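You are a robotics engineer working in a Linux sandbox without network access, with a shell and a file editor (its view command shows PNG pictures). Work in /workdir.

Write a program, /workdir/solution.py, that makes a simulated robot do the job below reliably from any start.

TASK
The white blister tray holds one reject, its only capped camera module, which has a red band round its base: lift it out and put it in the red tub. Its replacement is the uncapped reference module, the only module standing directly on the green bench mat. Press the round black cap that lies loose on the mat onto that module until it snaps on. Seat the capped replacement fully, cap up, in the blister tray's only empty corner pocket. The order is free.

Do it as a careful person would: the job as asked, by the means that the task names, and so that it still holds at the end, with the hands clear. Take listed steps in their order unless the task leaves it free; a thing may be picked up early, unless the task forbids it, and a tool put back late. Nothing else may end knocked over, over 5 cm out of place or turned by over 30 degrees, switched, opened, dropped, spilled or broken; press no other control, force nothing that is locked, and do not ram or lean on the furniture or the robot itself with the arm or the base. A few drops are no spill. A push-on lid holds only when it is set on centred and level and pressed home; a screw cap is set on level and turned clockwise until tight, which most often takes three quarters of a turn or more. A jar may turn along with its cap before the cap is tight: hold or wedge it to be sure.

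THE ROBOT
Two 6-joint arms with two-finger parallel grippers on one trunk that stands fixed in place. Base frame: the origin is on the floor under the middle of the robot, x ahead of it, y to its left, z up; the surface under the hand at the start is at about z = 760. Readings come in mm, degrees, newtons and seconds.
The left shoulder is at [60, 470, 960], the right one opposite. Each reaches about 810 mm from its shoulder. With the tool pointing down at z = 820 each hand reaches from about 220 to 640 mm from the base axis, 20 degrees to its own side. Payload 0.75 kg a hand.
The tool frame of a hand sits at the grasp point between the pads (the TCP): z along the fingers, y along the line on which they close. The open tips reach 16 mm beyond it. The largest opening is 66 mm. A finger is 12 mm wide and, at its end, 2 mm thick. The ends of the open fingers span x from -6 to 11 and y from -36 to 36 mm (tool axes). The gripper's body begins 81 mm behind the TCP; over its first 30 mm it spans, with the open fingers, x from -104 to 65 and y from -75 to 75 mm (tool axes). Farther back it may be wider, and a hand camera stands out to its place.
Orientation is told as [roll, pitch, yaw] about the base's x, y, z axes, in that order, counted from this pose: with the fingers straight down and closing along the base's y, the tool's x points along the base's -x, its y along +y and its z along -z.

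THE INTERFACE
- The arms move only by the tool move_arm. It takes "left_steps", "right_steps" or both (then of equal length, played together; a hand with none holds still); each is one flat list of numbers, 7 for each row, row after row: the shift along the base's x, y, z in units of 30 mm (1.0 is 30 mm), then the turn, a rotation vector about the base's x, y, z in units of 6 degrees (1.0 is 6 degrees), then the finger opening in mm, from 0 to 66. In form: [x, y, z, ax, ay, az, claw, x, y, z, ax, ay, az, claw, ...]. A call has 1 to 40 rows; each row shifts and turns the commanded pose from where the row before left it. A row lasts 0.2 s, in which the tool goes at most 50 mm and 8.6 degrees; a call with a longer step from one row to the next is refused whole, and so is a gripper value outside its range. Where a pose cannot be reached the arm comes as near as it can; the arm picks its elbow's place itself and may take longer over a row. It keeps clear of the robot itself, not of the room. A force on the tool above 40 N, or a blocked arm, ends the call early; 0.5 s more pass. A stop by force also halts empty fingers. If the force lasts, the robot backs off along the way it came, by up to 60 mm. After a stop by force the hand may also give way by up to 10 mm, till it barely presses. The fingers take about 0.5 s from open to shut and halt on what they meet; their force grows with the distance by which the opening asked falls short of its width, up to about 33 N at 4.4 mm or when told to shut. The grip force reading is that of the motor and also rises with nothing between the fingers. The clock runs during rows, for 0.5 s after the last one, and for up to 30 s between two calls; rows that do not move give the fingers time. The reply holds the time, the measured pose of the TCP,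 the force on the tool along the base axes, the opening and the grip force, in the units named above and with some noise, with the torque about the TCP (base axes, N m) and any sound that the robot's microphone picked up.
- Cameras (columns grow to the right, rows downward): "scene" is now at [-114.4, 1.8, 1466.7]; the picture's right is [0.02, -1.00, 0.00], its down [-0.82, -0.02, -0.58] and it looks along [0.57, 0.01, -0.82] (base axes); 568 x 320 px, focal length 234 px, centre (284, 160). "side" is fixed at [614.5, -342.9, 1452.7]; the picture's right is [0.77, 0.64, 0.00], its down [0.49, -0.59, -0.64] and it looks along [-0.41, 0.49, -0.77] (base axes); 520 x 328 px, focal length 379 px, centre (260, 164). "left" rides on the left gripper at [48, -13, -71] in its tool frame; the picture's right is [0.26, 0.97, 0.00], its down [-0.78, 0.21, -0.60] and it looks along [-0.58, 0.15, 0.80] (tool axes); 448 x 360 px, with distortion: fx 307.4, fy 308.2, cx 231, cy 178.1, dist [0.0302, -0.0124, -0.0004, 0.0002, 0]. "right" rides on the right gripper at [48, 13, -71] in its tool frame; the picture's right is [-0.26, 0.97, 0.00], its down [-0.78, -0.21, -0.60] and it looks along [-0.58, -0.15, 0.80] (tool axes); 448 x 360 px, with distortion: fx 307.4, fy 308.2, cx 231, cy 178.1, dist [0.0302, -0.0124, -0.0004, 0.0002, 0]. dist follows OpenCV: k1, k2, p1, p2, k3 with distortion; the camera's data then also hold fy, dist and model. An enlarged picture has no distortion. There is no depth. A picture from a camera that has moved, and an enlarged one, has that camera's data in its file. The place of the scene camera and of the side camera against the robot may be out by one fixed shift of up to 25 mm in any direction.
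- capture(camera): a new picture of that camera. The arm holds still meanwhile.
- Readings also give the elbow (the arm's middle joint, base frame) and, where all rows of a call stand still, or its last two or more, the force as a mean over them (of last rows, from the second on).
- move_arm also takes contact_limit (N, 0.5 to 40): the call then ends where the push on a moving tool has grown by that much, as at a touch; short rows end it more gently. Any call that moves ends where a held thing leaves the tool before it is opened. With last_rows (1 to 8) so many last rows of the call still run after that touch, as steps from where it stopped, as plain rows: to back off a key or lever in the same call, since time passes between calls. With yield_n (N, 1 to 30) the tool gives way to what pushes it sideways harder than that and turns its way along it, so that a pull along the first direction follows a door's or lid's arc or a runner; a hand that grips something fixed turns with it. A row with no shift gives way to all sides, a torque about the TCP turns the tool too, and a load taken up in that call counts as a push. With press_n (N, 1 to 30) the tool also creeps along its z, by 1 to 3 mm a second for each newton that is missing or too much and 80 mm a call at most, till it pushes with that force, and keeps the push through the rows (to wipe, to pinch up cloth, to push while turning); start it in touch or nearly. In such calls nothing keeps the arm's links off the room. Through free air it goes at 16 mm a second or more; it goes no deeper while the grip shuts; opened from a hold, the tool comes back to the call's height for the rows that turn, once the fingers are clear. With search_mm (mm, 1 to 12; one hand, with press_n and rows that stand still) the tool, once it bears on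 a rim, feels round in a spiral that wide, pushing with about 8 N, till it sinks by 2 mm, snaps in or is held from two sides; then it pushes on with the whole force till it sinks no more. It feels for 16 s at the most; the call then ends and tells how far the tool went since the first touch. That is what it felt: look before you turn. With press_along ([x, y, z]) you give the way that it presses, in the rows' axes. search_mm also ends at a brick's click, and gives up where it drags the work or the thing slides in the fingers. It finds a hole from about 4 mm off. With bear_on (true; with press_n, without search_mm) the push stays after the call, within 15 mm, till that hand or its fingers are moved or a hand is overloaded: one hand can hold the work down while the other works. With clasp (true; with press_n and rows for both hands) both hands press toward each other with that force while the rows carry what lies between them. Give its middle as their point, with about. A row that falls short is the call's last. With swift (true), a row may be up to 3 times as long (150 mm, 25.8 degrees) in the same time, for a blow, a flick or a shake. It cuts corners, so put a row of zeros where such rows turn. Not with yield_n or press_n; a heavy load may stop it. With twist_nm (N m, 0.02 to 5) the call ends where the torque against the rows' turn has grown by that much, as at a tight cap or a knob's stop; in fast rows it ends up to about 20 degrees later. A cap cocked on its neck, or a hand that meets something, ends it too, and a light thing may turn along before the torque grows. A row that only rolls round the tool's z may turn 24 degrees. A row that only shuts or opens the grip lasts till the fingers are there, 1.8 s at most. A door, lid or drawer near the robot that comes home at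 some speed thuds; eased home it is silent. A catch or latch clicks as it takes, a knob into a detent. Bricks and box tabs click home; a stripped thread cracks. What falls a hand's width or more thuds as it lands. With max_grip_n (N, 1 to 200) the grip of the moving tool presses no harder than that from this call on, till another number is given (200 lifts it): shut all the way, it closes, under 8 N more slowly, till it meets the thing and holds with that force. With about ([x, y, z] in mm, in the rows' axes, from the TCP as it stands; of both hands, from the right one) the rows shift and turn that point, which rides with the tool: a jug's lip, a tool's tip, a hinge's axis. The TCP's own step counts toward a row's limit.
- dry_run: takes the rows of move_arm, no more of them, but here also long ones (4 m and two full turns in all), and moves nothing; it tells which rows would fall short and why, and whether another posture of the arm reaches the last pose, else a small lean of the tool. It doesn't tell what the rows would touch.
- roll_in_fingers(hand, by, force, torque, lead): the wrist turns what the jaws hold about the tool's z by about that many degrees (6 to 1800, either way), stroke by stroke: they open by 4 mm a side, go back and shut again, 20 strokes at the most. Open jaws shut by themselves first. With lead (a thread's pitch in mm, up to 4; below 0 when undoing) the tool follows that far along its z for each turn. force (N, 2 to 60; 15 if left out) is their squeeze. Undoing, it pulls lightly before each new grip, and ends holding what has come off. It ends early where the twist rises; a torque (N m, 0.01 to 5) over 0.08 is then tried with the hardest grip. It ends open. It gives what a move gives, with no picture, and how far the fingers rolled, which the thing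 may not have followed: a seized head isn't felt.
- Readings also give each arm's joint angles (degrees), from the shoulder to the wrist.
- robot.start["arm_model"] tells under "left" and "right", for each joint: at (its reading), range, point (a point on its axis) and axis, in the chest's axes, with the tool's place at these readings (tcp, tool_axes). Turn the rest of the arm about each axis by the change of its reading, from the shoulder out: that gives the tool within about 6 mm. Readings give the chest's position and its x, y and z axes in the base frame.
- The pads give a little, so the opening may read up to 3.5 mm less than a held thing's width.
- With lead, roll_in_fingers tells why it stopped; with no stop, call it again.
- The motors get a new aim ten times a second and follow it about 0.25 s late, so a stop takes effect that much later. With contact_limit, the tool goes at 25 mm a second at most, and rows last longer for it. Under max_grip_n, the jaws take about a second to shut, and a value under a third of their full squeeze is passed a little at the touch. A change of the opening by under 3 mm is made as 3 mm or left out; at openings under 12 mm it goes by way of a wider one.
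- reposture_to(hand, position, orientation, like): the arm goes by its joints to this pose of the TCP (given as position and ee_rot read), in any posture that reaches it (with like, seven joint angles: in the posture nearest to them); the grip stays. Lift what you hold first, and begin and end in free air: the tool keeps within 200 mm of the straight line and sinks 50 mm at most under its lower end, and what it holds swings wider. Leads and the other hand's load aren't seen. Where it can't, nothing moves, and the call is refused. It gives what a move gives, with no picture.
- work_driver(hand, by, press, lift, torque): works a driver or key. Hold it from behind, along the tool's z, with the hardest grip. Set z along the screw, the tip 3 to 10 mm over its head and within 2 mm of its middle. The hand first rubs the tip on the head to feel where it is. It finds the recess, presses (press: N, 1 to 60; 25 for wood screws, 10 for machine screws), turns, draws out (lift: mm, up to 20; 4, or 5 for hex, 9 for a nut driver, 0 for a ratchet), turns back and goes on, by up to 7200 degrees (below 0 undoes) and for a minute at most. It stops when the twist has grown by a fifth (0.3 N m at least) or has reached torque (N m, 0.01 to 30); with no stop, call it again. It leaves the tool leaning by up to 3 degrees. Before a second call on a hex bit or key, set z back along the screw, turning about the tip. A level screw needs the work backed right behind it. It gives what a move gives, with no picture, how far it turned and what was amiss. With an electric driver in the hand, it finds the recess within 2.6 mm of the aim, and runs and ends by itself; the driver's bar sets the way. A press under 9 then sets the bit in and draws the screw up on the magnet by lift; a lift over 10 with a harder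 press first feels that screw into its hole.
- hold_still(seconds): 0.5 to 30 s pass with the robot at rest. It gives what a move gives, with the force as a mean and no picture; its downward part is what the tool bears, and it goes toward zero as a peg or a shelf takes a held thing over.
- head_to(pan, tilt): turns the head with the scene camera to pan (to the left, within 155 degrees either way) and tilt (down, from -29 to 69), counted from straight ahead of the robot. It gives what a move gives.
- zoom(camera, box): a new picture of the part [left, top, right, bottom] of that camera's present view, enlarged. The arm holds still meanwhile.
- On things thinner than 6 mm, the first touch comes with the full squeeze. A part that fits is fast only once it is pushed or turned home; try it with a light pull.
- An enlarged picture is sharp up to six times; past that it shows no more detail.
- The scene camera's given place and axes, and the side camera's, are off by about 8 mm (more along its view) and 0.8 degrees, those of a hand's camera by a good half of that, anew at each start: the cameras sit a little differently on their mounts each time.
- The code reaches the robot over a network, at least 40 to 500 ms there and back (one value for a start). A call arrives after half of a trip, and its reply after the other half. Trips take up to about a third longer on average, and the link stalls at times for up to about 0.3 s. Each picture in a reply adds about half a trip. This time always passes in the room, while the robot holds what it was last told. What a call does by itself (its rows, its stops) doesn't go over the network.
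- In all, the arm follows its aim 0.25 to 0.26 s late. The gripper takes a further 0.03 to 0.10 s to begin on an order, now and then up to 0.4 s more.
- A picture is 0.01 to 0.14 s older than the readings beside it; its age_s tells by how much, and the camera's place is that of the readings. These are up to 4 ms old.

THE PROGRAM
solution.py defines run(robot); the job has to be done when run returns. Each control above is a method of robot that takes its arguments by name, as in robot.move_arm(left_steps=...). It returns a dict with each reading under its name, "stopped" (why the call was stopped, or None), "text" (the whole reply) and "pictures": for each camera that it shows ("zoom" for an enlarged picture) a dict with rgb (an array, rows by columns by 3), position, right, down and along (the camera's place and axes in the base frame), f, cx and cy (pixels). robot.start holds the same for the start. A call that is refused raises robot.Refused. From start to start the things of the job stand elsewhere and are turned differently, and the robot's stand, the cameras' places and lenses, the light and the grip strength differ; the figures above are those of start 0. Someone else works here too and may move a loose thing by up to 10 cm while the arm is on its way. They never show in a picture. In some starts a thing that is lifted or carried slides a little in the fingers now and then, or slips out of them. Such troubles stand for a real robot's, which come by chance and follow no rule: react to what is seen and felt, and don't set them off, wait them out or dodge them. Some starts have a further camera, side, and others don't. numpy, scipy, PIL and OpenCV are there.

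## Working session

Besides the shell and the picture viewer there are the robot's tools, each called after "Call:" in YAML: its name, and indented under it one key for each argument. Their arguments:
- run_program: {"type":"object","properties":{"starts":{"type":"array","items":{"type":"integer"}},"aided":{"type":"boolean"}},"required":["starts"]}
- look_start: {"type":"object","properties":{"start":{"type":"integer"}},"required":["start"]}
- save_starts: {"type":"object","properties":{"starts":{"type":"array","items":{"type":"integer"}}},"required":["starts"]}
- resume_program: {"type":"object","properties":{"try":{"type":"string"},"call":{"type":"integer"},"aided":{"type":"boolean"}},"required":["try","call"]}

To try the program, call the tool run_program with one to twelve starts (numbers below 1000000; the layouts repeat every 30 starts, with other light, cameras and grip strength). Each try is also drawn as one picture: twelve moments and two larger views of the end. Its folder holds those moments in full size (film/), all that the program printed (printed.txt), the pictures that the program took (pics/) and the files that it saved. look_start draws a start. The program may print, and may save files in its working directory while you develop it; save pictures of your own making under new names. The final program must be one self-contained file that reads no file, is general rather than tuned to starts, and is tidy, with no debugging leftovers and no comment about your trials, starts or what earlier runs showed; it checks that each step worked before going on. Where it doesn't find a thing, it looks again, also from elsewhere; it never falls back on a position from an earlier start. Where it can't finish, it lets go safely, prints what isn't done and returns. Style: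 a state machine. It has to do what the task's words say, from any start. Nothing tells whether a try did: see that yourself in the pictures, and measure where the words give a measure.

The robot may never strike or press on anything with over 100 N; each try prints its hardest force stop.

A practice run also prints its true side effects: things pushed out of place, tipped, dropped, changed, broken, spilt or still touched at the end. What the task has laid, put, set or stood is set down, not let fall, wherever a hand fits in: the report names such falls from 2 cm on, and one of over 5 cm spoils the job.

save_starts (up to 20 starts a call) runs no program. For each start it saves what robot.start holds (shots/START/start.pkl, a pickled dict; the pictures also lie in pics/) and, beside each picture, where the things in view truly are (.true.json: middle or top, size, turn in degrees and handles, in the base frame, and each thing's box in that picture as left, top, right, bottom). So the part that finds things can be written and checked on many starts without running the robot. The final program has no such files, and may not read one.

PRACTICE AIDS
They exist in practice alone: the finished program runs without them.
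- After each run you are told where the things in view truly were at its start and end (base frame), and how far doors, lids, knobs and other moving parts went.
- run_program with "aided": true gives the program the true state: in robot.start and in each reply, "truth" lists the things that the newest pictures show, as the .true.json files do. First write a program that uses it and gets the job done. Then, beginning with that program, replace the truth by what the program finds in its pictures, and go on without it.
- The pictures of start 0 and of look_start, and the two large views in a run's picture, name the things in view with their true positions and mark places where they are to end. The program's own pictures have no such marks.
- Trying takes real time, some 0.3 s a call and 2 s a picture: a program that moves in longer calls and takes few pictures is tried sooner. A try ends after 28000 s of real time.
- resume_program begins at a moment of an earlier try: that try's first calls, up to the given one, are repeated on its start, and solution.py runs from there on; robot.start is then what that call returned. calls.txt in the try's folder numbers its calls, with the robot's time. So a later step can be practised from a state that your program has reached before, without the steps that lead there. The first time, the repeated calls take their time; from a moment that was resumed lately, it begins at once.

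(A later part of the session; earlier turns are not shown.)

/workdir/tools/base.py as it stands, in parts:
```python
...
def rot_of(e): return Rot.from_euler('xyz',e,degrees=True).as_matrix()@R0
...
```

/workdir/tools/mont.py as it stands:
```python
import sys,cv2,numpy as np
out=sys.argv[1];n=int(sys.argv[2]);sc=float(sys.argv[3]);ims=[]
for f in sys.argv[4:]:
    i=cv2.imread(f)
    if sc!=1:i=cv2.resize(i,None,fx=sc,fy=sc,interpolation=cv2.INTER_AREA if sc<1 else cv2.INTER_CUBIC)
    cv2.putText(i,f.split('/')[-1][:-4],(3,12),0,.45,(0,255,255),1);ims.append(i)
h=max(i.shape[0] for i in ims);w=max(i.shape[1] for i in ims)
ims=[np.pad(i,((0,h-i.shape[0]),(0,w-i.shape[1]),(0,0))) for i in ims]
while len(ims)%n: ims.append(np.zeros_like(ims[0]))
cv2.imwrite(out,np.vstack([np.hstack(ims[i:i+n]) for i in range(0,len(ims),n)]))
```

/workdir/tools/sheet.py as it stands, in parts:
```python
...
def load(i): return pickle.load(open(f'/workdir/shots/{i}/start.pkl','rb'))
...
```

```bash
cd /workdir; cat > tools/kin.py <<'E'
import numpy as np
from scipy.spatial.transform import Rotation as Rot
J6=[0,1,3,4,5,6]
def expm(a,t):
    K=np.array([[0,-a[2],a[1]],[a[2],0,-a[0]],[-a[1],a[0],0]]);return np.eye(3)+np.sin(t)*K+(1-np.cos(t))*K@K
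class Kin:
    def __init__(s,m,chest=(0,0,960)):
        s.q0=np.array(m['at'])[J6];s.pt=np.array(m['point'])[J6]+chest;ax=np.array(m['axis'])[J6];s.ax=ax/np.linalg.norm(ax,axis=1)[:,None]
        s.tcp=np.array(m['tcp'])+chest;u,_,v=np.linalg.svd(np.array(m['tool_axes']).T);s.R=u@v
    def fk(s,q):
        R=np.eye(3);t=np.zeros(3);A=[];P=[]
        for a,p,d in zip(s.ax,s.pt,np.radians(q-s.q0)):
            A.append(R@a);P.append(R@p+t);E=expm(a,d);t=t+R@(p-E@p);R=R@E
        p=R@s.tcp+t;A=np.array(A)
        return p,R@s.R,np.vstack([np.cross(A,p-np.array(P)).T,A.T])
    def ik(s,p,R,q):
        q=np.array(q,float)
        for i in range(30):
            a,B,J=s.fk(q);e=np.r_[p-a,Rot.from_matrix(R@B.T).as_rotvec()]
            if np.abs(e[:3]).max()<1e-3 and np.abs(e[3:]).max()<1e-5:break
            q+=np.degrees(np.linalg.solve(J,e))
        return q
E
cat > tmp/an.py <<'E'
import sys,pickle;sys.path.insert(0,'tools')
from base import *;from kin import *
np.set_printoptions(precision=2,suppress=True,linewidth=200)
m,log=pickle.load(open(sys.argv[1]+'/log.pkl','rb'))
K=Kin(m['right'])
E=[];T=[]
for l in log:
    r=l['r'];q=np.array(r['right_joint angles'])[J6]
    p,R,J=K.fk(q)
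    qm=K.ik(np.array(r['right_position']),rot_of(r['right_ee_rot']),q)
    qc=K.ik(l['p'],l['R'],q)
    F=np.array(r.get('right_mean force',r['right_force']));M=np.array(r['right_moment'])
    tau=J[:3].T@F/1000+J[3:].T@M
    E.append(qc-qm);T.append(tau)
    if len(sys.argv)>2: print(l['tag'][:9].ljust(9),(np.array(r['right_position'])-l['p']),qm,'e',qc-qm,'tau',tau)
print('fk err',p-r['right_position'])
E=np.array(E);T=np.array(T)
for j in range(6):
    c=np.polyfit(E[2:,j],T[2:,j],1);print(j,'Nm/deg',c,'res',np.std(T[2:,j]-np.polyval(c,E[2:,j])),'range',E[2:,j].min(),E[2:,j].max())
E
python3 tmp/an.py runs/004_start0 v | head -110;python3 tmp/an.py runs/004_start0; python3 tmp/an.py runs/004_start3
```

```text
start     [ 0.   0.  -0.1] [51.49 14.83 77.9  -0.04 87.87 51.45] e [-0.04  0.04 -0.08  0.08  0.1  -0.04] tau [-0.04 -0.72 -2.12  0.08 -1.01 -0.01]
a         [-0.9 -2.3  5. ] [40.67 22.9  89.75  0.53 52.09  0.28] e [ 0.41  0.92 -0.52 -0.89 -0.09  0.95] tau [ 0.49 -2.47 -1.87  0.04 -0.23 -0.05]
b         [-0.2 -2.3  7.5] [40.63 28.98 94.04  0.61 41.73  0.2 ] e [ 0.46  1.18 -0.46 -1.04 -0.41  1.12] tau [ 0.08 -2.6  -1.95 -0.11 -0.28 -0.1 ]
hold      [-0.7 -2.8  6.6] [40.62 29.   94.18  0.62 41.66  0.19] e [ 0.46  1.15 -0.6  -1.04 -0.34  1.13] tau [ 0.02 -2.54 -1.74 -0.1  -0.21 -0.08]
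zero      [-0.9 -2.9  6.2] [40.63 29.01 94.26  0.61 41.58  0.2 ] e [ 0.46  1.14 -0.68 -1.04 -0.25  1.13] tau [ 0.06 -2.   -1.09 -0.08  0.04 -0.06]
[0, 0, 1] [-1.2 -2.9  3.2] [40.65 29.11 94.14  0.61 41.78  0.23] e [ 0.43  0.78 -0.67 -1.03 -0.1   1.09] tau [ 0.2  -0.4   1.42 -0.05  0.82 -0.05]
[0, 0, 1] [-2.1 -3.5  0.3] [40.67 29.12 94.17  0.6  42.06  0.25] e [ 0.42  0.52 -0.8  -1.02 -0.01  1.07] tau [-0.23  0.63  2.74 -0.15  1.38 -0.05]
[0, 0, 1] [-2.6 -3.7 -1.9] [40.69 29.14 94.    0.6  42.5   0.28] e [ 0.4   0.24 -0.74 -1.01 -0.09  1.03] tau [-0.07  1.53  3.93 -0.09  1.88 -0.04]
[0, 0, 1] [-2.9 -3.8 -4.3] [40.66 29.17 93.88  0.75 42.79  0.13] e [ 0.43 -0.05 -0.73 -1.17 -0.01  1.17] tau [-0.17  1.36  2.08 -0.12  0.71 -0.04]
[0, 0, 1] [-3.8 -4.7 -6.9] [40.64 29.11 93.95  0.76 43.08  0.12] e [ 0.44 -0.24 -0.92 -1.17  0.07  1.19] tau [-0.34  1.82  1.78 -0.16  0.44 -0.04]
[0, 0, 1] [-4.7 -4.9 -9.2] [40.69 29.1  93.87  0.78 43.47  0.05] e [ 0.4  -0.48 -0.96 -1.19  0.05  1.25] tau [-0.01  2.41  2.27 -0.08  0.6  -0.05]
[0, 0, 1] [ -5.1  -5.4 -11.3] [40.67 29.05 93.83  0.78 43.76  0.04] e [ 0.42 -0.67 -1.05 -1.19  0.13  1.26] tau [-0.03  3.    2.59 -0.05  0.57 -0.03]
[0, 0, 1] [ -5.4  -5.7 -13.3] [40.66 29.02 93.73  0.78 44.09  0.04] e [ 0.42 -0.89 -1.07 -1.19  0.17  1.26] tau [ 0.1   3.26  2.56 -0.06  0.48 -0.04]
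[0, 0, 1] [ -5.4  -5.7 -14.7] [40.66 29.   93.48  0.78 44.56  0.04] e [ 0.42 -1.11 -0.96 -1.18  0.08  1.25] tau [-0.13  3.65  2.54 -0.1   0.36 -0.04]
[0, 0, 1] [ -6.5  -6.  -16.7] [40.65 28.92 93.45  1.   44.96  0.08] e [ 0.43 -1.27 -1.07 -1.4   0.05  1.21] tau [ 0.01  3.8   1.99 -0.12 -0.06 -0.07]
[0, 0, 1] [ -6.   -5.4 -13.4] [40.66 28.87 93.4   1.03 44.87 -0.03] e [ 0.42 -0.98 -0.87 -1.43 -0.23  1.32] tau [ 0.09  2.92  1.16 -0.05  0.12 -0.01]
[0, 0, 1] [ -4.8  -4.6 -10. ] [40.64 28.78 93.45  1.04 44.41 -0.06] e [ 0.44 -0.65 -0.79 -1.44 -0.15  1.36] tau [ 0.21  1.06 -1.37 -0.02 -0.96 -0.05]
[0, 0, 1] [-3.9 -3.6 -7.2] [40.67 28.83 93.36  1.03 44.16 -0.04] e [ 0.42 -0.45 -0.57 -1.44 -0.27  1.34] tau [ 0.23  0.16 -2.06 -0.02 -1.17 -0.05]
[0, 0, 1] [-3.2 -3.  -4.4] [40.67 28.76 93.48  1.03 43.7  -0.04] e [ 0.42 -0.14 -0.57 -1.44 -0.18  1.34] tau [-0.   -0.86 -2.59 -0.07 -1.22 -0.06]
[0, 0, 1] [-2.4 -2.5 -1.8] [40.65 28.76 93.51  1.04 43.36 -0.07] e [ 0.43  0.11 -0.48 -1.45 -0.22  1.37] tau [-0.2  -0.94 -1.68 -0.15 -0.59 -0.08]
[0, 0, 1] [-1.9 -2.   0.7] [40.66 28.79 93.51  1.03 43.14 -0.06] e [ 0.42  0.34 -0.36 -1.45 -0.36  1.37] tau [-0.1  -1.44 -1.76 -0.05 -0.54 -0.02]
[0, 0, 1] [-1.6 -1.6  2.5] [40.68 28.8  93.7   1.03 42.64 -0.05] e [ 0.41  0.57 -0.44 -1.45 -0.22  1.37] tau [ 0.11 -2.19 -2.73 -0.05 -0.9  -0.07]
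[0, 0, 1] [-1.2 -1.3  4.7] [40.68 28.82 93.78  0.99 42.34  0.08] e [ 0.4   0.81 -0.41 -1.41 -0.29  1.24] tau [-0.02 -1.96 -1.32 -0.11 -0.07 -0.06]
[0, 0, 1] [-1.1 -1.1  6. ] [40.7  28.98 93.77  0.99 42.19  0.09] e [ 0.39  0.91 -0.3  -1.41 -0.51  1.23] tau [ 0.25 -2.05 -0.89 -0.01  0.24 -0.06]
[0, 0, 1] [-1.  -1.3  6.6] [40.67 29.07 94.07  1.01 41.59  0.04] e [ 0.42  1.08 -0.49 -1.44 -0.27  1.28] tau [ 0.15 -2.68 -1.99 -0.02 -0.28 -0.04]
[0, 0, 1] [-0.6 -1.1  6.3] [40.64 29.43 94.07  1.06 41.24 -0.13] e [ 0.44  0.98 -0.39 -1.5  -0.28  1.46] tau [ 0.22 -2.5  -1.72 -0.08 -0.18 -0.09]
[0, 0, 1] [-0.6 -0.7  6.5] [40.68 29.72 94.09  1.06 40.94 -0.09] e [ 0.4   0.97 -0.32 -1.49 -0.34  1.42] tau [ 0.14 -2.68 -2.04 -0.04 -0.33 -0.05]
[0, 0, 1] [-0.6 -1.   6.2] [40.65 29.98 94.25  1.08 40.51 -0.14] e [ 0.43  0.97 -0.4  -1.51 -0.26  1.47] tau [-0.05 -2.72 -2.06 -0.1  -0.36 -0.07]
[0, 0, 1] [-1.3 -1.4  6.3] [40.66 30.12 94.56  1.12 40.06 -0.27] e [ 0.42  1.11 -0.62 -1.56 -0.17  1.61] tau [ 0.45 -2.68 -2.08  0.03 -0.35 -0.05]
[0, 0, 1] [-1.4 -1.7  6. ] [40.64 30.38 94.74  1.14 39.62 -0.31] e [ 0.44  1.12 -0.72 -1.59 -0.09  1.65] tau [ 0.19 -2.76 -2.11 -0.04 -0.37 -0.07]
[0, 0, 1] [-1.6 -1.9  5.8] [40.65 30.63 94.92  1.11 39.2  -0.18] e [ 0.44  1.14 -0.82 -1.56 -0.02  1.53] tau [ 0.26 -2.7  -2.07  0.01 -0.35 -0.05]
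[0, 0, 1] [-1.8 -2.2  2.8] [40.64 30.67 94.93  1.11 39.24 -0.2 ] e [ 0.45  0.82 -0.91 -1.56  0.29  1.54] tau [ 0.43 -1.33 -0.03 -0.    0.14 -0.06]
[0, 0, 1] [-2.7 -3.1 -0.2] [40.62 30.7  94.92  1.12 39.63 -0.21] e [ 0.46  0.52 -0.98 -1.56  0.26  1.55] tau [ 0.17 -0.38  0.35 -0.08  0.12 -0.06]
[0, 0, 1] [-3.7 -3.8 -3. ] [40.63 30.71 94.88  1.11 40.05 -0.18] e [ 0.45  0.24 -1.02 -1.55  0.19  1.52] tau [ 0.35  0.52  0.89 -0.    0.21 -0.05]
[0, 0, 1] [-4.6 -4.7 -5.6] [40.62 30.65 94.94  1.12 40.34 -0.2 ] e [ 0.46  0.03 -1.18 -1.55  0.26  1.53] tau [ 0.28  1.46  1.6   0.01  0.41 -0.01]
[0, 0, 1] [-5.1 -5.2 -7.9] [40.61 30.7  94.74  1.11 40.9  -0.2 ] e [ 0.47 -0.28 -1.07 -1.54  0.06  1.52] tau [-0.23  2.4   2.79 -0.14  0.9  -0.05]
[0, 0, 1] [ -5.8  -5.5 -10.3] [40.64 30.66 94.75  1.1  41.13 -0.16] e [ 0.44 -0.51 -1.17 -1.53  0.19  1.48] tau [-0.17  2.85  2.59 -0.09  0.66 -0.03]
[0.766, 0 [-5.22 -5.01 -6.8 ] [40.64 30.65 94.    1.09 41.59 -0.14] e [ 0.44 -0.11 -1.14 -1.51  0.05  1.46] tau [-0.03  2.48  3.35 -0.1   1.24 -0.05]
[0.766, 0 [-5.03 -4.61 -3.5 ] [40.65 30.58 93.45  1.11 41.81 -0.24] e [ 0.43  0.36 -1.31 -1.53  0.15  1.55] tau [-0.18  1.92  3.77 -0.11  1.68 -0.05]
[0.766, 0 [-3.95 -3.72  0.  ] [40.64 30.65 92.59  1.1  42.2  -0.24] e [ 0.43  0.69 -1.18 -1.51  0.09  1.53] tau [ 0.04  1.22  4.24 -0.03  2.2  -0.03]
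[0.766, 0 [-2.96 -2.63  3.2 ] [40.68 30.77 91.73  1.03 42.54 -0.06] e [ 0.39  0.97 -1.04 -1.44  0.08  1.34] tau [-0.08  0.85  4.43 -0.06  2.49 -0.01]
[0.766, 0 [-3.48 -2.94  2.2 ] [40.68 31.18 91.21  1.03 42.64 -0.04] e [ 0.37  0.96 -1.26 -1.43  0.31  1.31] tau [-0.07  0.77  4.68 -0.02  2.61  0.01]
[0.766, 0 [-3.19 -2.74  3.6 ] [40.62 31.5  90.32  1.22 43.22 -0.34] e [ 0.43  1.05 -1.11 -1.62  0.07  1.6 ] tau [-0.27  0.74  4.55 -0.09  2.54 -0.01]
[0.766, 0 [-3.01 -2.75  2.4 ] [40.6  32.09 89.49  1.22 43.56 -0.35] e [ 0.44  0.86 -1.03 -1.62  0.07  1.6 ] tau [-0.    0.7   4.61  0.    2.63  0.02]
[0.766, 0 [-3.12 -2.76  2.8 ] [40.61 32.45 88.76  1.21 43.94 -0.33] e [ 0.43  0.92 -1.05 -1.6   0.03  1.57] tau [0.01 0.94 4.69 0.03 2.62 0.06]
[0.766, 0 [-3.34 -2.57  2.7 ] [40.64 32.86 88.02  1.19 44.26 -0.28] e [ 0.39  0.92 -1.07 -1.58  0.06  1.51] tau [0.21 0.89 4.78 0.04 2.73 0.  ]
[0.766, 0 [-3.55 -2.87  2.5 ] [40.62 33.24 87.38  1.19 44.52 -0.29] e [ 0.4   0.96 -1.2  -1.58  0.14  1.51] tau [0.14 0.85 4.63 0.03 2.63 0.03]
[0.766, 0 [-1.54 -1.27  2.4 ] [40.62 33.26 87.36  1.2  44.52 -0.3 ] e [ 0.42  0.52 -0.42 -1.58 -0.2   1.53] tau [ 0.25 -1.87 -1.72  0.09 -0.41 -0.01]
[0.766, 0 [-1.82 -1.66 -0.5 ] [40.6  33.24 87.96  1.21 44.34 -0.33] e [ 0.43  0.13 -0.25 -1.6  -0.37  1.57] tau [-0.06 -1.82 -2.9   0.01 -1.17 -0.  ]
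[0.766, 0 [-3.01 -2.65 -4.8 ] [40.66 33.25 88.82  1.03 43.97 -0.05] e [ 0.38 -0.29 -0.36 -1.42 -0.35  1.3 ] tau [ 0.11 -1.11 -3.42  0.1  -1.71  0.06]
[0.766, 0 [-3.79 -3.54 -8.6 ] [40.64 33.18 89.74  1.05 43.41 -0.09] e [ 0.41 -0.63 -0.53 -1.45 -0.13  1.35] tau [ 0.21 -0.59 -3.82  0.02 -2.12 -0.03]
[0.766, 0 [ -4.08  -3.94 -10.9 ] [40.63 33.13 90.29  1.06 43.32 -0.11] e [ 0.43 -0.99 -0.34 -1.47 -0.37  1.38] tau [ 0.11  0.36 -4.05  0.07 -2.54  0.02]
[0.766, 0 [ -4.96  -4.83 -14.7 ] [40.62 33.08 91.21  1.08 42.75 -0.14] e [ 0.44 -1.33 -0.52 -1.49 -0.13  1.42] tau [ 0.11  0.75 -4.36  0.07 -2.8   0.03]
[0.766, 0 [ -4.75  -4.72 -13.8 ] [40.61 32.62 91.84  1.09 42.57 -0.15] e [ 0.45 -1.28 -0.43 -1.5  -0.28  1.44] tau [ 0.06  0.72 -4.35  0.   -2.8  -0.01]
[0.766, 0 [ -5.13  -5.01 -14.2 ] [40.62 32.25 92.62  1.1  42.28 -0.15] e [ 0.45 -1.3  -0.48 -1.51 -0.31  1.46] tau [ 0.13  0.73 -4.35  0.07 -2.78  0.02]
[0.766, 0 [ -5.02  -5.21 -13.8 ] [40.6  31.76 93.43  1.11 41.84 -0.19] e [ 0.48 -1.22 -0.57 -1.53 -0.2   1.51] tau [ 0.27  0.68 -4.34  0.03 -2.75 -0.04]
[0.766, 0 [ -4.7  -4.9 -13.4] [40.6  31.4  94.01  1.11 41.63 -0.19] e [ 0.48 -1.25 -0.43 -1.54 -0.31  1.52] tau [ 0.15  0.76 -4.39  0.03 -2.8  -0.02]
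[0.766, 0 [ -4.69  -5.09 -13.2 ] [40.59 30.98 94.74  1.13 41.32 -0.22] e [ 0.5  -1.22 -0.46 -1.56 -0.31  1.56] tau [ 0.1   0.63 -4.42  0.04 -2.77  0.01]
[0.766, 0 [ -3.87  -4.49 -13.5 ] [40.58 30.79 95.17  1.13 41.08 -0.24] e [ 0.52 -1.42 -0.18 -1.57 -0.39  1.58] tau [ 0.02  0.7  -4.39  0.   -2.76 -0.02]
[0.766, 0 [ -3.95  -4.58 -13.7 ] [40.58 30.41 95.91  1.14 40.72 -0.25] e [ 0.52 -1.43 -0.23 -1.58 -0.34  1.6 ] tau [ 0.21  0.8  -4.36  0.05 -2.74 -0.02]
[0.766, 0 [ -3.94  -4.57 -13.3 ] [40.59 29.99 96.59  1.15 40.46 -0.25] e [ 0.52 -1.39 -0.21 -1.59 -0.39  1.62] tau [ 0.08  0.7  -4.34 -0.   -2.7  -0.03]
[0.766, 0 [ -3.72  -4.46 -12.4 ] [40.58 29.5  97.28  1.15 40.15 -0.26] e [ 0.53 -1.29 -0.21 -1.61 -0.39  1.64] tau [-0.15  1.11 -4.06 -0.1  -2.61 -0.05]
[0.766, 0 [ -3.81  -4.46 -12.9 ] [40.59 29.18 98.    1.16 39.76 -0.26] e [ 0.53 -1.35 -0.25 -1.62 -0.3   1.65] tau [-0.06  0.85 -4.22 -0.06 -2.64 -0.04]
[0.766, 0 [ -5.62  -5.86 -12.4 ] [40.6  29.15 97.93  1.15 39.86 -0.24] e [ 0.51 -0.94 -0.86 -1.61 -0.09  1.63] tau [-0.17  3.12  2.22 -0.07  0.41 -0.  ]
[0.766, 0 [-5.34 -5.57 -9.4 ] [40.61 29.08 97.41  1.14 40.04 -0.23] e [ 0.5  -0.49 -1.03 -1.59  0.03  1.6 ] tau [ 0.02  2.85  3.06 -0.05  0.95 -0.03]
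[0.766, 0 [-4.85 -4.98 -6.  ] [40.62 29.03 96.78  1.12 40.33 -0.2 ] e [ 0.48 -0.05 -1.1  -1.56  0.05  1.55] tau [ 0.12  2.29  3.27 -0.04  1.23 -0.03]
[0.766, 0 [-3.67 -4.19 -2.4 ] [40.6  29.03 96.05  1.11 40.57 -0.21] e [ 0.5   0.34 -1.06 -1.55  0.12  1.56] tau [-0.27  1.49  3.72 -0.09  1.7  -0.  ]
[0.766, 0 [-3.08 -3.59  1.  ] [40.61 29.01 95.38  1.1  40.86 -0.19] e [ 0.48  0.75 -1.09 -1.53  0.15  1.52] tau [-0.09  0.99  4.24 -0.07  2.2  -0.02]
[0.766, 0 [-3.3 -3.3  3.2] [40.65 29.08 94.78  1.07 41.18 -0.12] e [ 0.43  1.07 -1.2  -1.5   0.14  1.45] tau [-0.16  0.88  4.61 -0.1   2.5  -0.03]
[-0.643,  [-1.99 -4.01  3.3 ] [40.76 29.16 94.62  1.14 41.26  0.03] e [ 0.64  1.   -1.06 -1.69  0.07  1.69] tau [-0.45  0.55  4.34 -0.07  2.41  0.05]
[-0.643,  [-2.08 -4.03  3.4 ] [41.1  29.14 94.63  0.96 41.26  0.58] e [ 0.62  1.03 -1.08 -1.64  0.08  1.54] tau [-0.47  0.62  4.31 -0.09  2.36  0.02]
[-0.643,  [-2.18 -3.74  3.  ] [41.44 29.25 94.49  0.87 41.38  0.89] e [ 0.59  0.93 -0.98 -1.67 -0.02  1.63] tau [-0.48  0.21  3.71 -0.05  2.22  0.06]
[-0.643,  [-2.37 -3.46  3.1 ] [41.81 29.26 94.46  0.73 41.4   1.34] e [ 0.55  0.94 -0.97 -1.65 -0.03  1.57] tau [-0.43  0.47  3.89 -0.04  2.21  0.05]
[-0.643,  [-1.46 -3.87  3.  ] [42.01 29.35 94.33  0.65 41.45  1.6 ] e [ 0.66  0.87 -0.87 -1.7  -0.06  1.72] tau [-0.52  0.48  3.67 -0.04  2.09  0.07]
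[-0.643,  [-1.55 -3.99  3.  ] [42.34 29.29 94.44  0.48 41.28  2.14] e [ 0.65  0.94 -1.02 -1.65  0.13  1.57] tau [-0.62  0.63  4.3  -0.08  2.34  0.05]
[-0.643,  [-1.45 -3.5   3.2 ] [42.68 29.35 94.29  0.38 41.38  2.45] e [ 0.62  0.9  -0.9  -1.67  0.06  1.66] tau [-0.54  0.12  2.97 -0.04  1.7   0.05]
[-0.643,  [-1.34 -3.82  3.  ] [42.96 29.37 94.3   0.27 41.34  2.8 ] e [ 0.66  0.91 -0.95 -1.69  0.12  1.71] tau [-0.37 -0.4   1.59  0.    1.05  0.05]
[-0.643,  [-1.43 -3.93  3.  ] [43.28 29.37 94.3   0.15 41.34  3.2 ] e [ 0.66  0.93 -1.   -1.68  0.15  1.7 ] tau [-0.46 -0.39  1.25 -0.03  0.87  0.04]
[-0.643,  [-1.62 -3.45  3.2 ] [43.66 29.4  94.19  0.   41.41  3.68] e [ 0.59  0.93 -0.95 -1.66  0.1   1.62] tau [-0.59  0.58  3.81 -0.03  2.12  0.07]
[-0.643,  [-3.03 -1.53  3.1 ] [43.66 29.44 94.15 -0.07 41.43  3.55] e [ 0.27  0.87 -0.86 -1.46  0.06  1.36] tau [ 0.23 -0.94  1.27  0.07  1.15  0.02]
[-0.643,  [-2.94 -1.52  2.8 ] [43.37 29.46 94.18 -0.07 41.38  3.17] e [ 0.25  0.82 -0.84 -1.34  0.08  1.34] tau [ 0.49 -0.33  1.96  0.03  1.4  -0.05]
[-0.643,  [-2.35 -1.7   2.8 ] [42.98 29.49 94.13  0.08 41.4   2.68] e [ 0.32  0.77 -0.75 -1.37  0.03  1.43] tau [ 0.56 -0.72  0.45 -0.    0.48 -0.09]
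[-0.643,  [-2.65 -1.49  2.6 ] [42.72 29.52 94.1   0.15 41.5   2.47] e [ 0.27  0.71 -0.67 -1.32 -0.09  1.24] tau [ 0.61 -0.73  0.21  0.07  0.36 -0.04]
[-0.643,  [-2.66 -1.57  2.2 ] [42.35 29.53 94.17  0.45 41.42  1.89] e [ 0.32  0.68 -0.71 -1.49 -0.03  1.43] tau [ 0.61 -1.09 -0.23  0.05  0.24 -0.08]
[-0.643,  [-2.37 -1.56  2.1 ] [42.   29.57 94.14  0.62 41.42  1.32] e [ 0.36  0.63 -0.64 -1.54 -0.05  1.6 ] tau [ 0.64 -1.43 -0.34  0.02  0.39 -0.12]
[-0.643,  [-3.08 -0.74  1.8 ] [41.82 29.59 94.17  0.69 41.37  1.09] e [ 0.22  0.6  -0.65 -1.49 -0.02  1.43] tau [ 0.52 -1.1  -0.21  0.01  0.24 -0.07]
[-0.643,  [-2.68 -1.13  1.8 ] [41.44 29.58 94.18  0.8  41.37  0.74] e [ 0.28  0.59 -0.63 -1.48 -0.03  1.38] tau [ 0.48 -0.78  0.05  0.04  0.17 -0.05]
[-0.643,  [-3.09 -0.91  1.8 ] [41.17 29.55 94.24  0.9  41.35  0.41] e [ 0.23  0.61 -0.68 -1.45 -0.02  1.31] tau [ 0.45 -0.8  -0.21 -0.01  0.11 -0.1 ]
[-0.643,  [-2.9 -1.1  1.5] [40.82 29.62 94.16  1.04 41.46 -0.03] e [ 0.26  0.53 -0.58 -1.47 -0.14  1.36] tau [ 0.46 -0.72 -0.25 -0.    0.09 -0.08]
[-0.643,  [-3.21 -0.99  1.1 ] [40.54 29.63 94.23  1.15 41.38 -0.39] e [ 0.23  0.51 -0.64 -1.45 -0.07  1.31] tau [ 0.49 -1.   -0.5   0.04  0.04 -0.07]
[-0.643,  [-3.62 -0.77  1.  ] [40.26 29.61 94.28  1.3  41.35 -0.86] e [ 0.19  0.53 -0.69 -1.48 -0.04  1.39] tau [ 0.48 -1.44 -1.38  0.04 -0.38 -0.04]
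[-0.643,  [-3.52 -1.16  1.1 ] [39.91 29.57 94.33  1.39 41.35 -1.18] e [ 0.22  0.57 -0.73 -1.45 -0.04  1.3 ] tau [ 0.56 -1.1  -1.51  0.08 -0.59 -0.03]
[-0.643,  [-3.43 -1.44  0.7 ] [39.56 29.64 94.28  1.53 41.44 -1.62] e [ 0.26  0.5  -0.68 -1.46 -0.13  1.35] tau [ 0.4  -0.82 -0.7  -0.   -0.24 -0.07]
[-0.643,  [-3.64 -1.03  0.5 ] [39.29 29.69 94.25  1.63 41.44 -1.95] e [ 0.2   0.46 -0.65 -1.43 -0.13  1.27] tau [ 0.54 -0.35  0.65  0.05  0.45 -0.04]
[-0.643,  [-3.55 -1.51  0.6 ] [38.91 29.65 94.3   1.81 41.44 -2.56] e [ 0.27  0.5  -0.71 -1.5  -0.12  1.48] tau [ 0.5  -0.68 -0.48 -0.01 -0.07 -0.07]
[-0.643,  [-2.04 -3.53  0.4 ] [38.92 29.64 94.35  1.77 41.39 -2.42] e [ 0.58  0.5  -0.75 -1.58 -0.08  1.75] tau [-0.05 -0.9  -0.72 -0.08 -0.13 -0.06]
[-0.643,  [-1.53 -4.24  0.1 ] [39.1  29.66 94.39  1.78 41.32 -2.06] e [ 0.71  0.48 -0.79 -1.71 -0.02  1.78] tau [-0.56 -0.57  0.21 -0.11  0.34  0.02]
[-0.643,  [-1.52 -4.26  0.2 ] [39.42 29.64 94.39  1.66 41.33 -1.66] e [ 0.71  0.5  -0.8  -1.71 -0.02  1.78] tau [-0.54 -0.52  0.17 -0.02  0.31  0.08]
[-0.643,  [-2.12 -3.17  0.2 ] [39.89 29.68 94.33  1.47 41.34 -1.06] e [ 0.56  0.46 -0.74 -1.65 -0.03  1.59] tau [-0.65 -0.17  0.36 -0.06  0.22  0.05]
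[-0.643,  [-2.01 -3.78  0.  ] [40.14 29.69 94.33  1.38 41.42 -0.74] e [ 0.62  0.45 -0.74 -1.68 -0.11  1.67] tau [-0.31 -0.05  0.35 -0.02  0.2   0.03]
[-0.643,  [-2.3 -3.6 -0.1] [40.51 29.69 94.36  1.24 41.39 -0.29] e [ 0.58  0.46 -0.78 -1.67 -0.07  1.62] tau [-0.56  0.13  1.37 -0.04  0.72  0.08]
r[0, 0, 1 [-2.4 -3.3  0. ] [40.54 29.7  94.31  1.23 41.44 -1.02] e [ 0.43  0.45 -0.73 -1.22 -0.12  0.94] tau [-0.47  0.15  1.12 -0.05  0.52  0.06]
r[0, 0, 1 [-2.5 -1.7  0.1] [40.55 29.73 94.31  1.78 41.15 -2.79] e [ 0.31  0.43 -0.73 -1.33  0.17  1.31] tau [ 0.18 -1.57 -2.06 -0.03 -0.64 -0.05]
r[0, 0, 1 [-4.1 -1.7 -0.2] [40.55 29.76 94.24  2.2  41.62 -4.25] e [ 0.19  0.4  -0.67 -1.32 -0.29  1.37] tau [ 0.65  0.72  2.86  0.08  1.4  -0.03]
r[0, 0, 1 [-4.1 -1.4 -0.3] [40.41 29.73 94.35  2.84 41.39 -5.95] e [ 0.22  0.43 -0.79 -1.53 -0.03  1.66] tau [ 0.65 -0.95 -1.2   0.06 -0.26 -0.07]
r[0, 0, 1 [-4.6 -1.9 -0.5] [40.3  29.74 94.33  3.23 41.64 -6.92] e [ 0.22  0.43 -0.79 -1.48 -0.25  1.23] tau [ 0.41 -0.52  0.43  0.09  0.22  0.02]
r[0, 0, 1 [-4.1 -1.8 -0.3] [40.26 29.74 94.31  3.26 41.55 -6.2 ] e [ 0.37  0.42 -0.75 -1.94 -0.19  1.91] tau [ 0.31 -0.21  0.65  0.18  0.68  0.07]
r[0, 0, 1 [-3.1 -2.8 -0.2] [40.28 29.72 94.32  2.57 41.5  -4.7 ] e [ 0.46  0.43 -0.75 -1.7  -0.16  1.82] tau [-0.24  0.51  1.56 -0.    0.71  0.04]
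r[0, 0, 1 [-2.  -3.  -0.1] [40.29 29.77 94.24  2.16 41.39 -3.32] e [ 0.56  0.39 -0.67 -1.72 -0.07  1.84] tau [-0.36 -1.13 -1.26  0.03 -0.65  0.07]
r[0, 0, 1 [-1.3 -3.6 -0.2] [40.38 29.78 94.23  1.45 41.35 -1.73] e [ 0.59  0.37 -0.65 -1.44 -0.03  1.65] tau [-0.53  0.13  1.14 -0.04  0.57  0.03]
fk err [0.02 0.11 0.36]
0 Nm/deg [-2.47  1.14] res 0.20588579703427795 range 0.15038295037226135 0.7625423401946279
1 Nm/deg [-0.96  0.35] res 1.2115952839695412 range -1.4547826170962281 1.28349487239581
2 Nm/deg [-8.24 -5.87] res 1.4201404510306674 range -1.5745661945066303 -0.1434114085377729
3 Nm/deg [-0.06 -0.1 ] res 0.06586865990491837 range -2.065237794664963 -1.0143647572976118
4 Nm/deg [4.46 0.55] res 1.1350171380782241 range -0.7652388065976226 0.5369064429158144
5 Nm/deg [ 0.06 -0.11] res 0.04972240233553373 range 0.9418835455854759 2.3528880855873435
fk err [-0.02 -0.23  0.21]
0 Nm/deg [-1.96  0.66] res 0.195419072813212 range 0.05718158099052317 0.7061391497176928
1 Nm/deg [-0.9   0.18] res 1.3303687939442526 range -1.6575158535038845 1.0486499538783107
2 Nm/deg [-8.54 -4.72] res 1.434524110377656 range -1.334885442109936 0.08612785877414808
3 Nm/deg [0.11 0.15] res 0.07146595692181107 range -1.9872638858877583 -0.9414103653150143
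4 Nm/deg [3.94 0.61] res 1.1744953683721622 range -0.7877858375214828 0.6118751106042097
5 Nm/deg [ 0.02 -0.03] res 0.03175116671583989 range 0.7032445239808585 2.334474504694457
```

```bash
cd /workdir; python3 tmp/an.py runs/004_start3 v | head -70 | cut -c1-130;  cd runs; python3 /workdir/tools/mont.py /workdir/tmp/a.png 2 2 $(ls 004_start0/pics/*right.png | head -3| tail -2) $(ls 004_start3/pics/*right.png | head -3| tail -2)
```

```text
start     [ 0.1  0.1 -0.1] [50.82 11.42 84.55  0.08 84.47 50.66] e [ 0.   -0.03  0.02  0.    0.01  0.  ] tau [ 0.25 -0.66 -1.78  0
a         [-2.7  0.7  3.6] [41.05 23.38 89.16  0.58 52.69  0.53] e [ 0.03  0.45  0.05 -0.93 -0.69  0.69] tau [ 0.4  -0.57  1.74  0
b         [-1.5  1.3  5.6] [41.02 29.39 93.72  0.69 41.62  0.32] e [ 0.07  0.76 -0.16 -1.11 -0.29  1.  ] tau [ 0.34 -2.89 -2.35  0
hold      [-1.9  0.7  4.6] [41.   29.47 93.76  0.66 41.7   0.43] e [ 0.08  0.68 -0.2  -1.08 -0.37  0.89] tau [ 0.35 -2.77 -1.95  0
zero      [-1.9  0.5  4.2] [40.98 29.49 93.81  0.67 41.62  0.4 ] e [ 0.1   0.66 -0.25 -1.09 -0.3   0.92] tau [ 0.38 -2.19 -1.21  0
[0, 0, 1] [-2.1  0.3  1.3] [40.98 29.49 93.91  0.67 41.53  0.4 ] e [ 0.11  0.4  -0.45 -1.09  0.16  0.92] tau [ 0.51 -1.84 -1.91  0
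[0, 0, 1] [-2.7 -0.4 -1.4] [40.96 29.5  93.88  0.68 41.85  0.37] e [ 0.12  0.14 -0.53 -1.1   0.2   0.94] tau [ 0.38 -0.61 -1.16  0
[0, 0, 1] [-3.4 -1.4 -4.3] [40.92 29.53 93.83  0.7  42.27  0.32] e [ 0.17 -0.15 -0.59 -1.12  0.15  0.98] tau [ 0.26  0.59  0.51  0
[0, 0, 1] [-4.5 -1.8 -7.1] [40.97 29.57 93.76  0.69 42.71  0.39] e [ 0.11 -0.44 -0.63 -1.1   0.08  0.91] tau [ 0.32  2.15  2.85  0
[0, 0, 1] [-4.8 -2.2 -9.5] [40.95 29.57 93.7   0.69 42.97  0.37] e [ 0.13 -0.7  -0.68 -1.1   0.19  0.93] tau [ 0.26  2.03  1.76  0
[0, 0, 1] [ -5.5  -3.  -11.7] [40.93 29.51 93.68  0.7  43.34  0.35] e [ 0.15 -0.88 -0.79 -1.11  0.18  0.95] tau [0.3  3.01 3.1  0.
[0, 0, 1] [ -6.1  -3.7 -13.9] [40.91 29.47 93.63  0.71 43.74  0.33] e [ 0.17 -1.09 -0.86 -1.11  0.16  0.96] tau [ 0.26  2.9   1.09
[0, 0, 1] [ -6.7  -4.3 -16.2] [40.91 29.4  93.66  0.72 43.97  0.32] e [ 0.18 -1.27 -1.02 -1.12  0.3   0.97] tau [0.26 4.01 2.63 0.
[0, 0, 1] [ -6.6  -4.4 -17.3] [40.89 29.4  93.3   0.72 44.64  0.31] e [ 0.2  -1.51 -0.79 -1.12  0.01  0.98] tau [0.25 4.34 2.77 0.
[0, 0, 1] [ -6.7  -4.4 -18.4] [40.89 29.25 93.26  0.72 44.83  0.32] e [ 0.19 -1.59 -0.89 -1.11  0.19  0.96] tau [ 0.33  4.12  2.  
[0, 0, 1] [ -5.9  -4.2 -15.2] [40.85 29.25 93.12  0.73 44.87  0.27] e [ 0.24 -1.35 -0.61 -1.13 -0.23  1.02] tau [ 0.5   2.94  0.85
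[0, 0, 1] [ -5.4  -4.  -12.2] [40.83 29.18 93.15  0.73 44.7   0.24] e [ 0.26 -1.05 -0.51 -1.13 -0.43  1.05] tau [ 0.48  2.17  0.4 
[0, 0, 1] [-4.5 -3.  -8.9] [40.85 29.13 93.13  0.72 44.37  0.27] e [ 0.23 -0.75 -0.36 -1.12 -0.47  1.03] tau [ 0.17  0.82 -1.12 -0
[0, 0, 1] [-3.6 -2.5 -6.2] [40.83 29.09 93.24  0.73 43.91  0.23] e [ 0.26 -0.46 -0.34 -1.13 -0.38  1.06] tau [ 0.21 -0.11 -1.94  0
[0, 0, 1] [-2.9 -2.  -3.8] [40.82 29.1  93.3   0.73 43.54  0.22] e [ 0.27 -0.22 -0.28 -1.14 -0.38  1.08] tau [ 0.21 -1.14 -3.46  0
[0, 0, 1] [-2.4 -1.5 -1.8] [40.83 29.08 93.52  0.73 42.93  0.22] e [ 0.26  0.04 -0.39 -1.14 -0.15  1.08] tau [ 0.22 -1.62 -3.16  0
[0, 0, 1] [-2.2 -1.4  0.4] [40.82 29.1  93.57  0.73 42.76  0.21] e [ 0.26  0.28 -0.33 -1.14 -0.34  1.09] tau [ 0.52 -1.72 -2.79  0
[0, 0, 1] [-1.6 -1.1  2.6] [40.8  29.1  93.7   0.74 42.33  0.19] e [ 0.28  0.53 -0.35 -1.15 -0.28  1.13] tau [ 0.22 -2.4  -2.89  0
[0, 0, 1] [-1.1 -0.8  4.6] [40.79 29.16 93.76  0.74 42.02  0.17] e [ 0.29  0.74 -0.3  -1.16 -0.33  1.15] tau [ 0.17 -2.72 -2.52  0
[0, 0, 1] [-1.2 -0.8  6. ] [40.8  29.21 93.93  0.74 41.69  0.17] e [ 0.29  0.94 -0.37 -1.16 -0.37  1.15] tau [ 0.43 -2.78 -2.36  0
[0, 0, 1] [-1.1 -0.8  5.7] [40.79 29.52 94.02  0.75 41.29  0.15] e [ 0.29  0.9  -0.37 -1.17 -0.33  1.17] tau [ 0.51 -2.72 -2.09  0
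[0, 0, 1] [-1.  -0.7  5.4] [40.79 29.83 94.1   0.75 40.9   0.15] e [ 0.29  0.85 -0.35 -1.18 -0.3   1.18] tau [ 0.26 -2.64 -1.61  0
[0, 0, 1] [-0.7 -0.7  5.6] [40.77 30.07 94.22  0.77 40.44  0.11] e [ 0.32  0.88 -0.38 -1.2  -0.19  1.22] tau [ 0.16 -2.68 -1.98 -0
[0, 0, 1] [-0.8 -0.8  5.9] [40.77 30.28 94.34  0.77 40.11  0.1 ] e [ 0.32  0.94 -0.42 -1.21 -0.21  1.24] tau [ 0.12 -2.94 -2.5   0
[0, 0, 1] [-0.9 -0.7  5.4] [40.78 30.65 94.36  0.77 39.83  0.12] e [ 0.3   0.85 -0.35 -1.21 -0.29  1.22] tau [ 0.06 -2.48 -1.46  0
[0, 0, 1] [-0.8 -0.7  5. ] [40.78 30.97 94.43  0.78 39.43  0.1 ] e [ 0.31  0.8  -0.35 -1.23 -0.24  1.25] tau [ 0.16 -2.91 -2.32  0
[0, 0, 1] [-1.  -0.9  2.1] [40.77 30.97 94.53  0.79 39.34  0.09] e [ 0.31  0.52 -0.52 -1.23  0.2   1.25] tau [ 0.12 -1.3  -0.23 -0
[0, 0, 1] [-1.6 -1.7 -0.7] [40.74 30.98 94.52  0.8  39.64  0.06] e [ 0.34  0.24 -0.59 -1.23  0.26  1.28] tau [ 0.08 -0.12  0.37 -0
[0, 0, 1] [-2.5 -2.3 -3.4] [40.76 31.01 94.44  0.79 40.09  0.08] e [ 0.33 -0.05 -0.6  -1.23  0.16  1.25] tau [-0.14  0.05 -0.47 -0
[0, 0, 1] [-3.4 -3.2 -6.4] [40.74 30.99 94.52  0.8  40.33  0.07] e [ 0.34 -0.31 -0.77 -1.23  0.28  1.26] tau [-0.2   0.96  0.33 -0
[0, 0, 1] [-4.4 -3.7 -8.9] [40.78 31.   94.43  0.79 40.81  0.11] e [ 0.31 -0.58 -0.77 -1.21  0.16  1.21] tau [ 0.02  1.52  0.27 -0
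[0, 0, 1] [ -5.3  -4.4 -11.2] [40.78 30.93 94.45  0.79 41.16  0.12] e [ 0.3  -0.78 -0.89 -1.21  0.17  1.2 ] tau [ 0.03  2.    0.2 
[0.766, 0 [-5.92 -5.21 -9.3 ] [40.75 30.91 94.06  0.79 41.47  0.09] e [ 0.33 -0.36 -1.21 -1.21  0.18  1.22] tau [-0.13  2.96  3.32
[0.766, 0 [-5.23 -4.31 -5.3 ] [40.78 30.87 93.29  0.77 41.88  0.14] e [ 0.29  0.08 -1.16 -1.18  0.09  1.16] tau [0.24 2.37 4.   0.
[0.766, 0 [-3.75 -3.22 -1.3 ] [40.76 30.91 92.39  0.76 42.23  0.13] e [ 0.31  0.43 -0.99 -1.17  0.06  1.16] tau [-0.14  1.73  4.67
[0.766, 0 [-3.26 -2.43  1.9 ] [40.79 30.94 91.69  0.74 42.51  0.18] e [ 0.27  0.8  -1.01 -1.14  0.12  1.1 ] tau [0.1  1.1  4.82 0.
[0.766, 0 [-3.38 -2.24  2.8 ] [40.82 31.26 90.91  0.72 42.97  0.22] e [ 0.24  0.89 -0.97 -1.12 -0.01  1.05] tau [-0.07  0.96  5.17
[0.766, 0 [-3.09 -2.44  2.3 ] [40.77 31.72 90.17  0.73 43.24  0.16] e [ 0.28  0.83 -0.98 -1.13  0.06  1.09] tau [0.08 1.24 5.26 0.
[0.766, 0 [-3.61 -2.55  2.3 ] [40.79 32.06 89.57  0.76 43.51  0.07] e [ 0.26  0.91 -1.12 -1.15  0.12  1.18] tau [ 0.02  1.12  5.19
[0.766, 0 [-3.72 -2.66  2.1 ] [40.78 32.46 88.88  0.76 43.8   0.06] e [ 0.26  0.91 -1.19 -1.14  0.18  1.17] tau [0.13 0.99 5.06 0.
[0.766, 0 [-3.44 -2.67  1.9 ] [40.75 32.88 88.18  0.77 43.98  0.04] e [ 0.28  0.91 -1.25 -1.15  0.35  1.19] tau [-0.11  1.2   5.25
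[0.766, 0 [-3.55 -2.37  2.1 ] [40.79 33.33 87.28  0.75 44.52  0.08] e [ 0.24  0.87 -1.11 -1.12  0.15  1.13] tau [0.05 0.66 4.66 0.
[0.766, 0 [-1.54 -0.67  2.1 ] [40.79 33.36 87.24  0.75 44.54  0.09] e [ 0.25  0.43 -0.3  -1.13 -0.22  1.14] tau [-0.25 -1.05 -0.26
[0.766, 0 [-2.02 -1.46 -1.5 ] [40.75 33.39 87.88  0.77 44.36  0.04] e [ 0.28 -0.02 -0.19 -1.15 -0.39  1.2 ] tau [-0.1  -1.97 -3.45
[0.766, 0 [-3.11 -2.25 -5.8 ] [40.77 33.38 88.78  0.78 43.87  0.04] e [ 0.27 -0.42 -0.33 -1.17 -0.24  1.2 ] tau [-0.45 -1.42 -4.02
[0.766, 0 [-3.89 -2.94 -9.  ] [40.77 33.32 89.54  0.79 43.57  0.04] e [ 0.28 -0.77 -0.35 -1.18 -0.28  1.22] tau [-0.19 -0.69 -4.18
[0.766, 0 [ -4.08  -2.84 -11.6 ] [40.8  33.32 90.08  0.79 43.33  0.06] e [ 0.26 -1.18 -0.15 -1.19 -0.37  1.21] tau [-0.21 -0.19 -4
[0.766, 0 [ -4.86  -3.83 -14.9 ] [40.77 33.26 90.88  0.81 42.99  0.02] e [ 0.29 -1.52 -0.21 -1.21 -0.37  1.26] tau [-0.48  0.27 -4
[0.766, 0 [ -5.25  -3.72 -15.1 ] [40.82 32.86 91.68  0.8  42.6   0.06] e [ 0.25 -1.51 -0.28 -1.21 -0.3   1.22] tau [-0.03  0.32 -5
[0.766, 0 [ -5.13  -4.01 -15.1 ] [40.78 32.45 92.44  0.82 42.25  0.02] e [ 0.29 -1.5  -0.31 -1.23 -0.28  1.28] tau [-0.18  0.35 -4
[0.766, 0 [ -4.42  -3.31 -15.  ] [40.8  32.21 92.87  0.81 42.06  0.03] e [ 0.28 -1.66 -0.02 -1.23 -0.41  1.28] tau [ 0.04  0.64 -4
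[0.766, 0 [ -4.3  -3.4 -13.8] [40.78 31.69 93.54  0.82 41.9   0.01] e [ 0.3  -1.54  0.02 -1.24 -0.58  1.31] tau [-0.01  0.5  -4.88
[0.766, 0 [ -4.78  -3.69 -14.1 ] [40.8  31.26 94.42  0.82 41.46  0.02] e [ 0.29 -1.49 -0.15 -1.25 -0.45  1.31] tau [-0.3   0.54 -4
[0.766, 0 [ -4.77  -3.49 -13.3 ] [40.82 30.72 95.25  0.82 40.96  0.04] e [ 0.27 -1.35 -0.28 -1.25 -0.27  1.3 ] tau [-0.12  0.62 -4
[0.766, 0 [ -4.45  -3.48 -13.2 ] [40.8  30.41 95.78  0.83 40.84  0.01] e [ 0.3  -1.42 -0.11 -1.27 -0.46  1.34] tau [-0.16  0.49 -4
[0.766, 0 [ -4.94  -3.87 -13.4 ] [40.81 29.96 96.66  0.84 40.42  0.01] e [ 0.3  -1.36 -0.29 -1.28 -0.34  1.36] tau [-0.06  0.52 -4
[0.766, 0 [ -4.72  -3.66 -13.  ] [40.82 29.58 97.25  0.84 40.2   0.01] e [ 0.3  -1.37 -0.2  -1.29 -0.43  1.36] tau [-0.04  0.7  -4
[0.766, 0 [ -4.61  -3.56 -12.7 ] [40.82 29.2  97.89  0.84 39.95  0.01] e [ 0.3  -1.37 -0.15 -1.29 -0.48  1.38] tau [-0.15  0.56 -4
[0.766, 0 [ -6.42  -5.16 -12.4 ] [40.81 29.18 97.86  0.84 40.    0.  ] e [ 0.3  -0.96 -0.8  -1.29 -0.23  1.37] tau [ 0.03  2.36  0
[0.766, 0 [ -7.14  -5.57 -10.9 ] [40.83 29.14 97.63  0.83 39.97  0.03] e [ 0.28 -0.54 -1.26 -1.27  0.11  1.34] tau [-0.11  3.3   3
[0.766, 0 [-5.25 -3.78 -6.3 ] [40.84 29.14 96.64  0.81 40.35  0.06] e [ 0.26 -0.16 -0.97 -1.24  0.04  1.29] tau [0.3  2.68 4.03 0.
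[0.766, 0 [-4.37 -3.39 -3.  ] [40.81 29.14 95.96  0.81 40.64  0.02] e [ 0.29  0.24 -0.98 -1.24  0.06  1.32] tau [ 0.07  2.33  4.46
[0.766, 0 [-3.58 -2.59  0.  ] [40.82 29.16 95.32  0.79 40.76  0.04] e [ 0.28  0.6  -1.05 -1.22  0.26  1.29] tau [-0.18  1.44  4.72
[0.766, 0 [-3.6 -2.6  1.7] [40.81 29.32 94.65  0.79 41.16  0.05] e [ 0.27  0.83 -1.09 -1.21  0.17  1.27] tau [ 0.05  0.83  4.95 -0
[-0.643,  [-2.19 -3.01  1.9 ] [40.94 29.39 94.51  0.85 41.13  0.23] e [ 0.46  0.78 -0.97 -1.39  0.21  1.49] tau [-0.53  0.84  4.89
```

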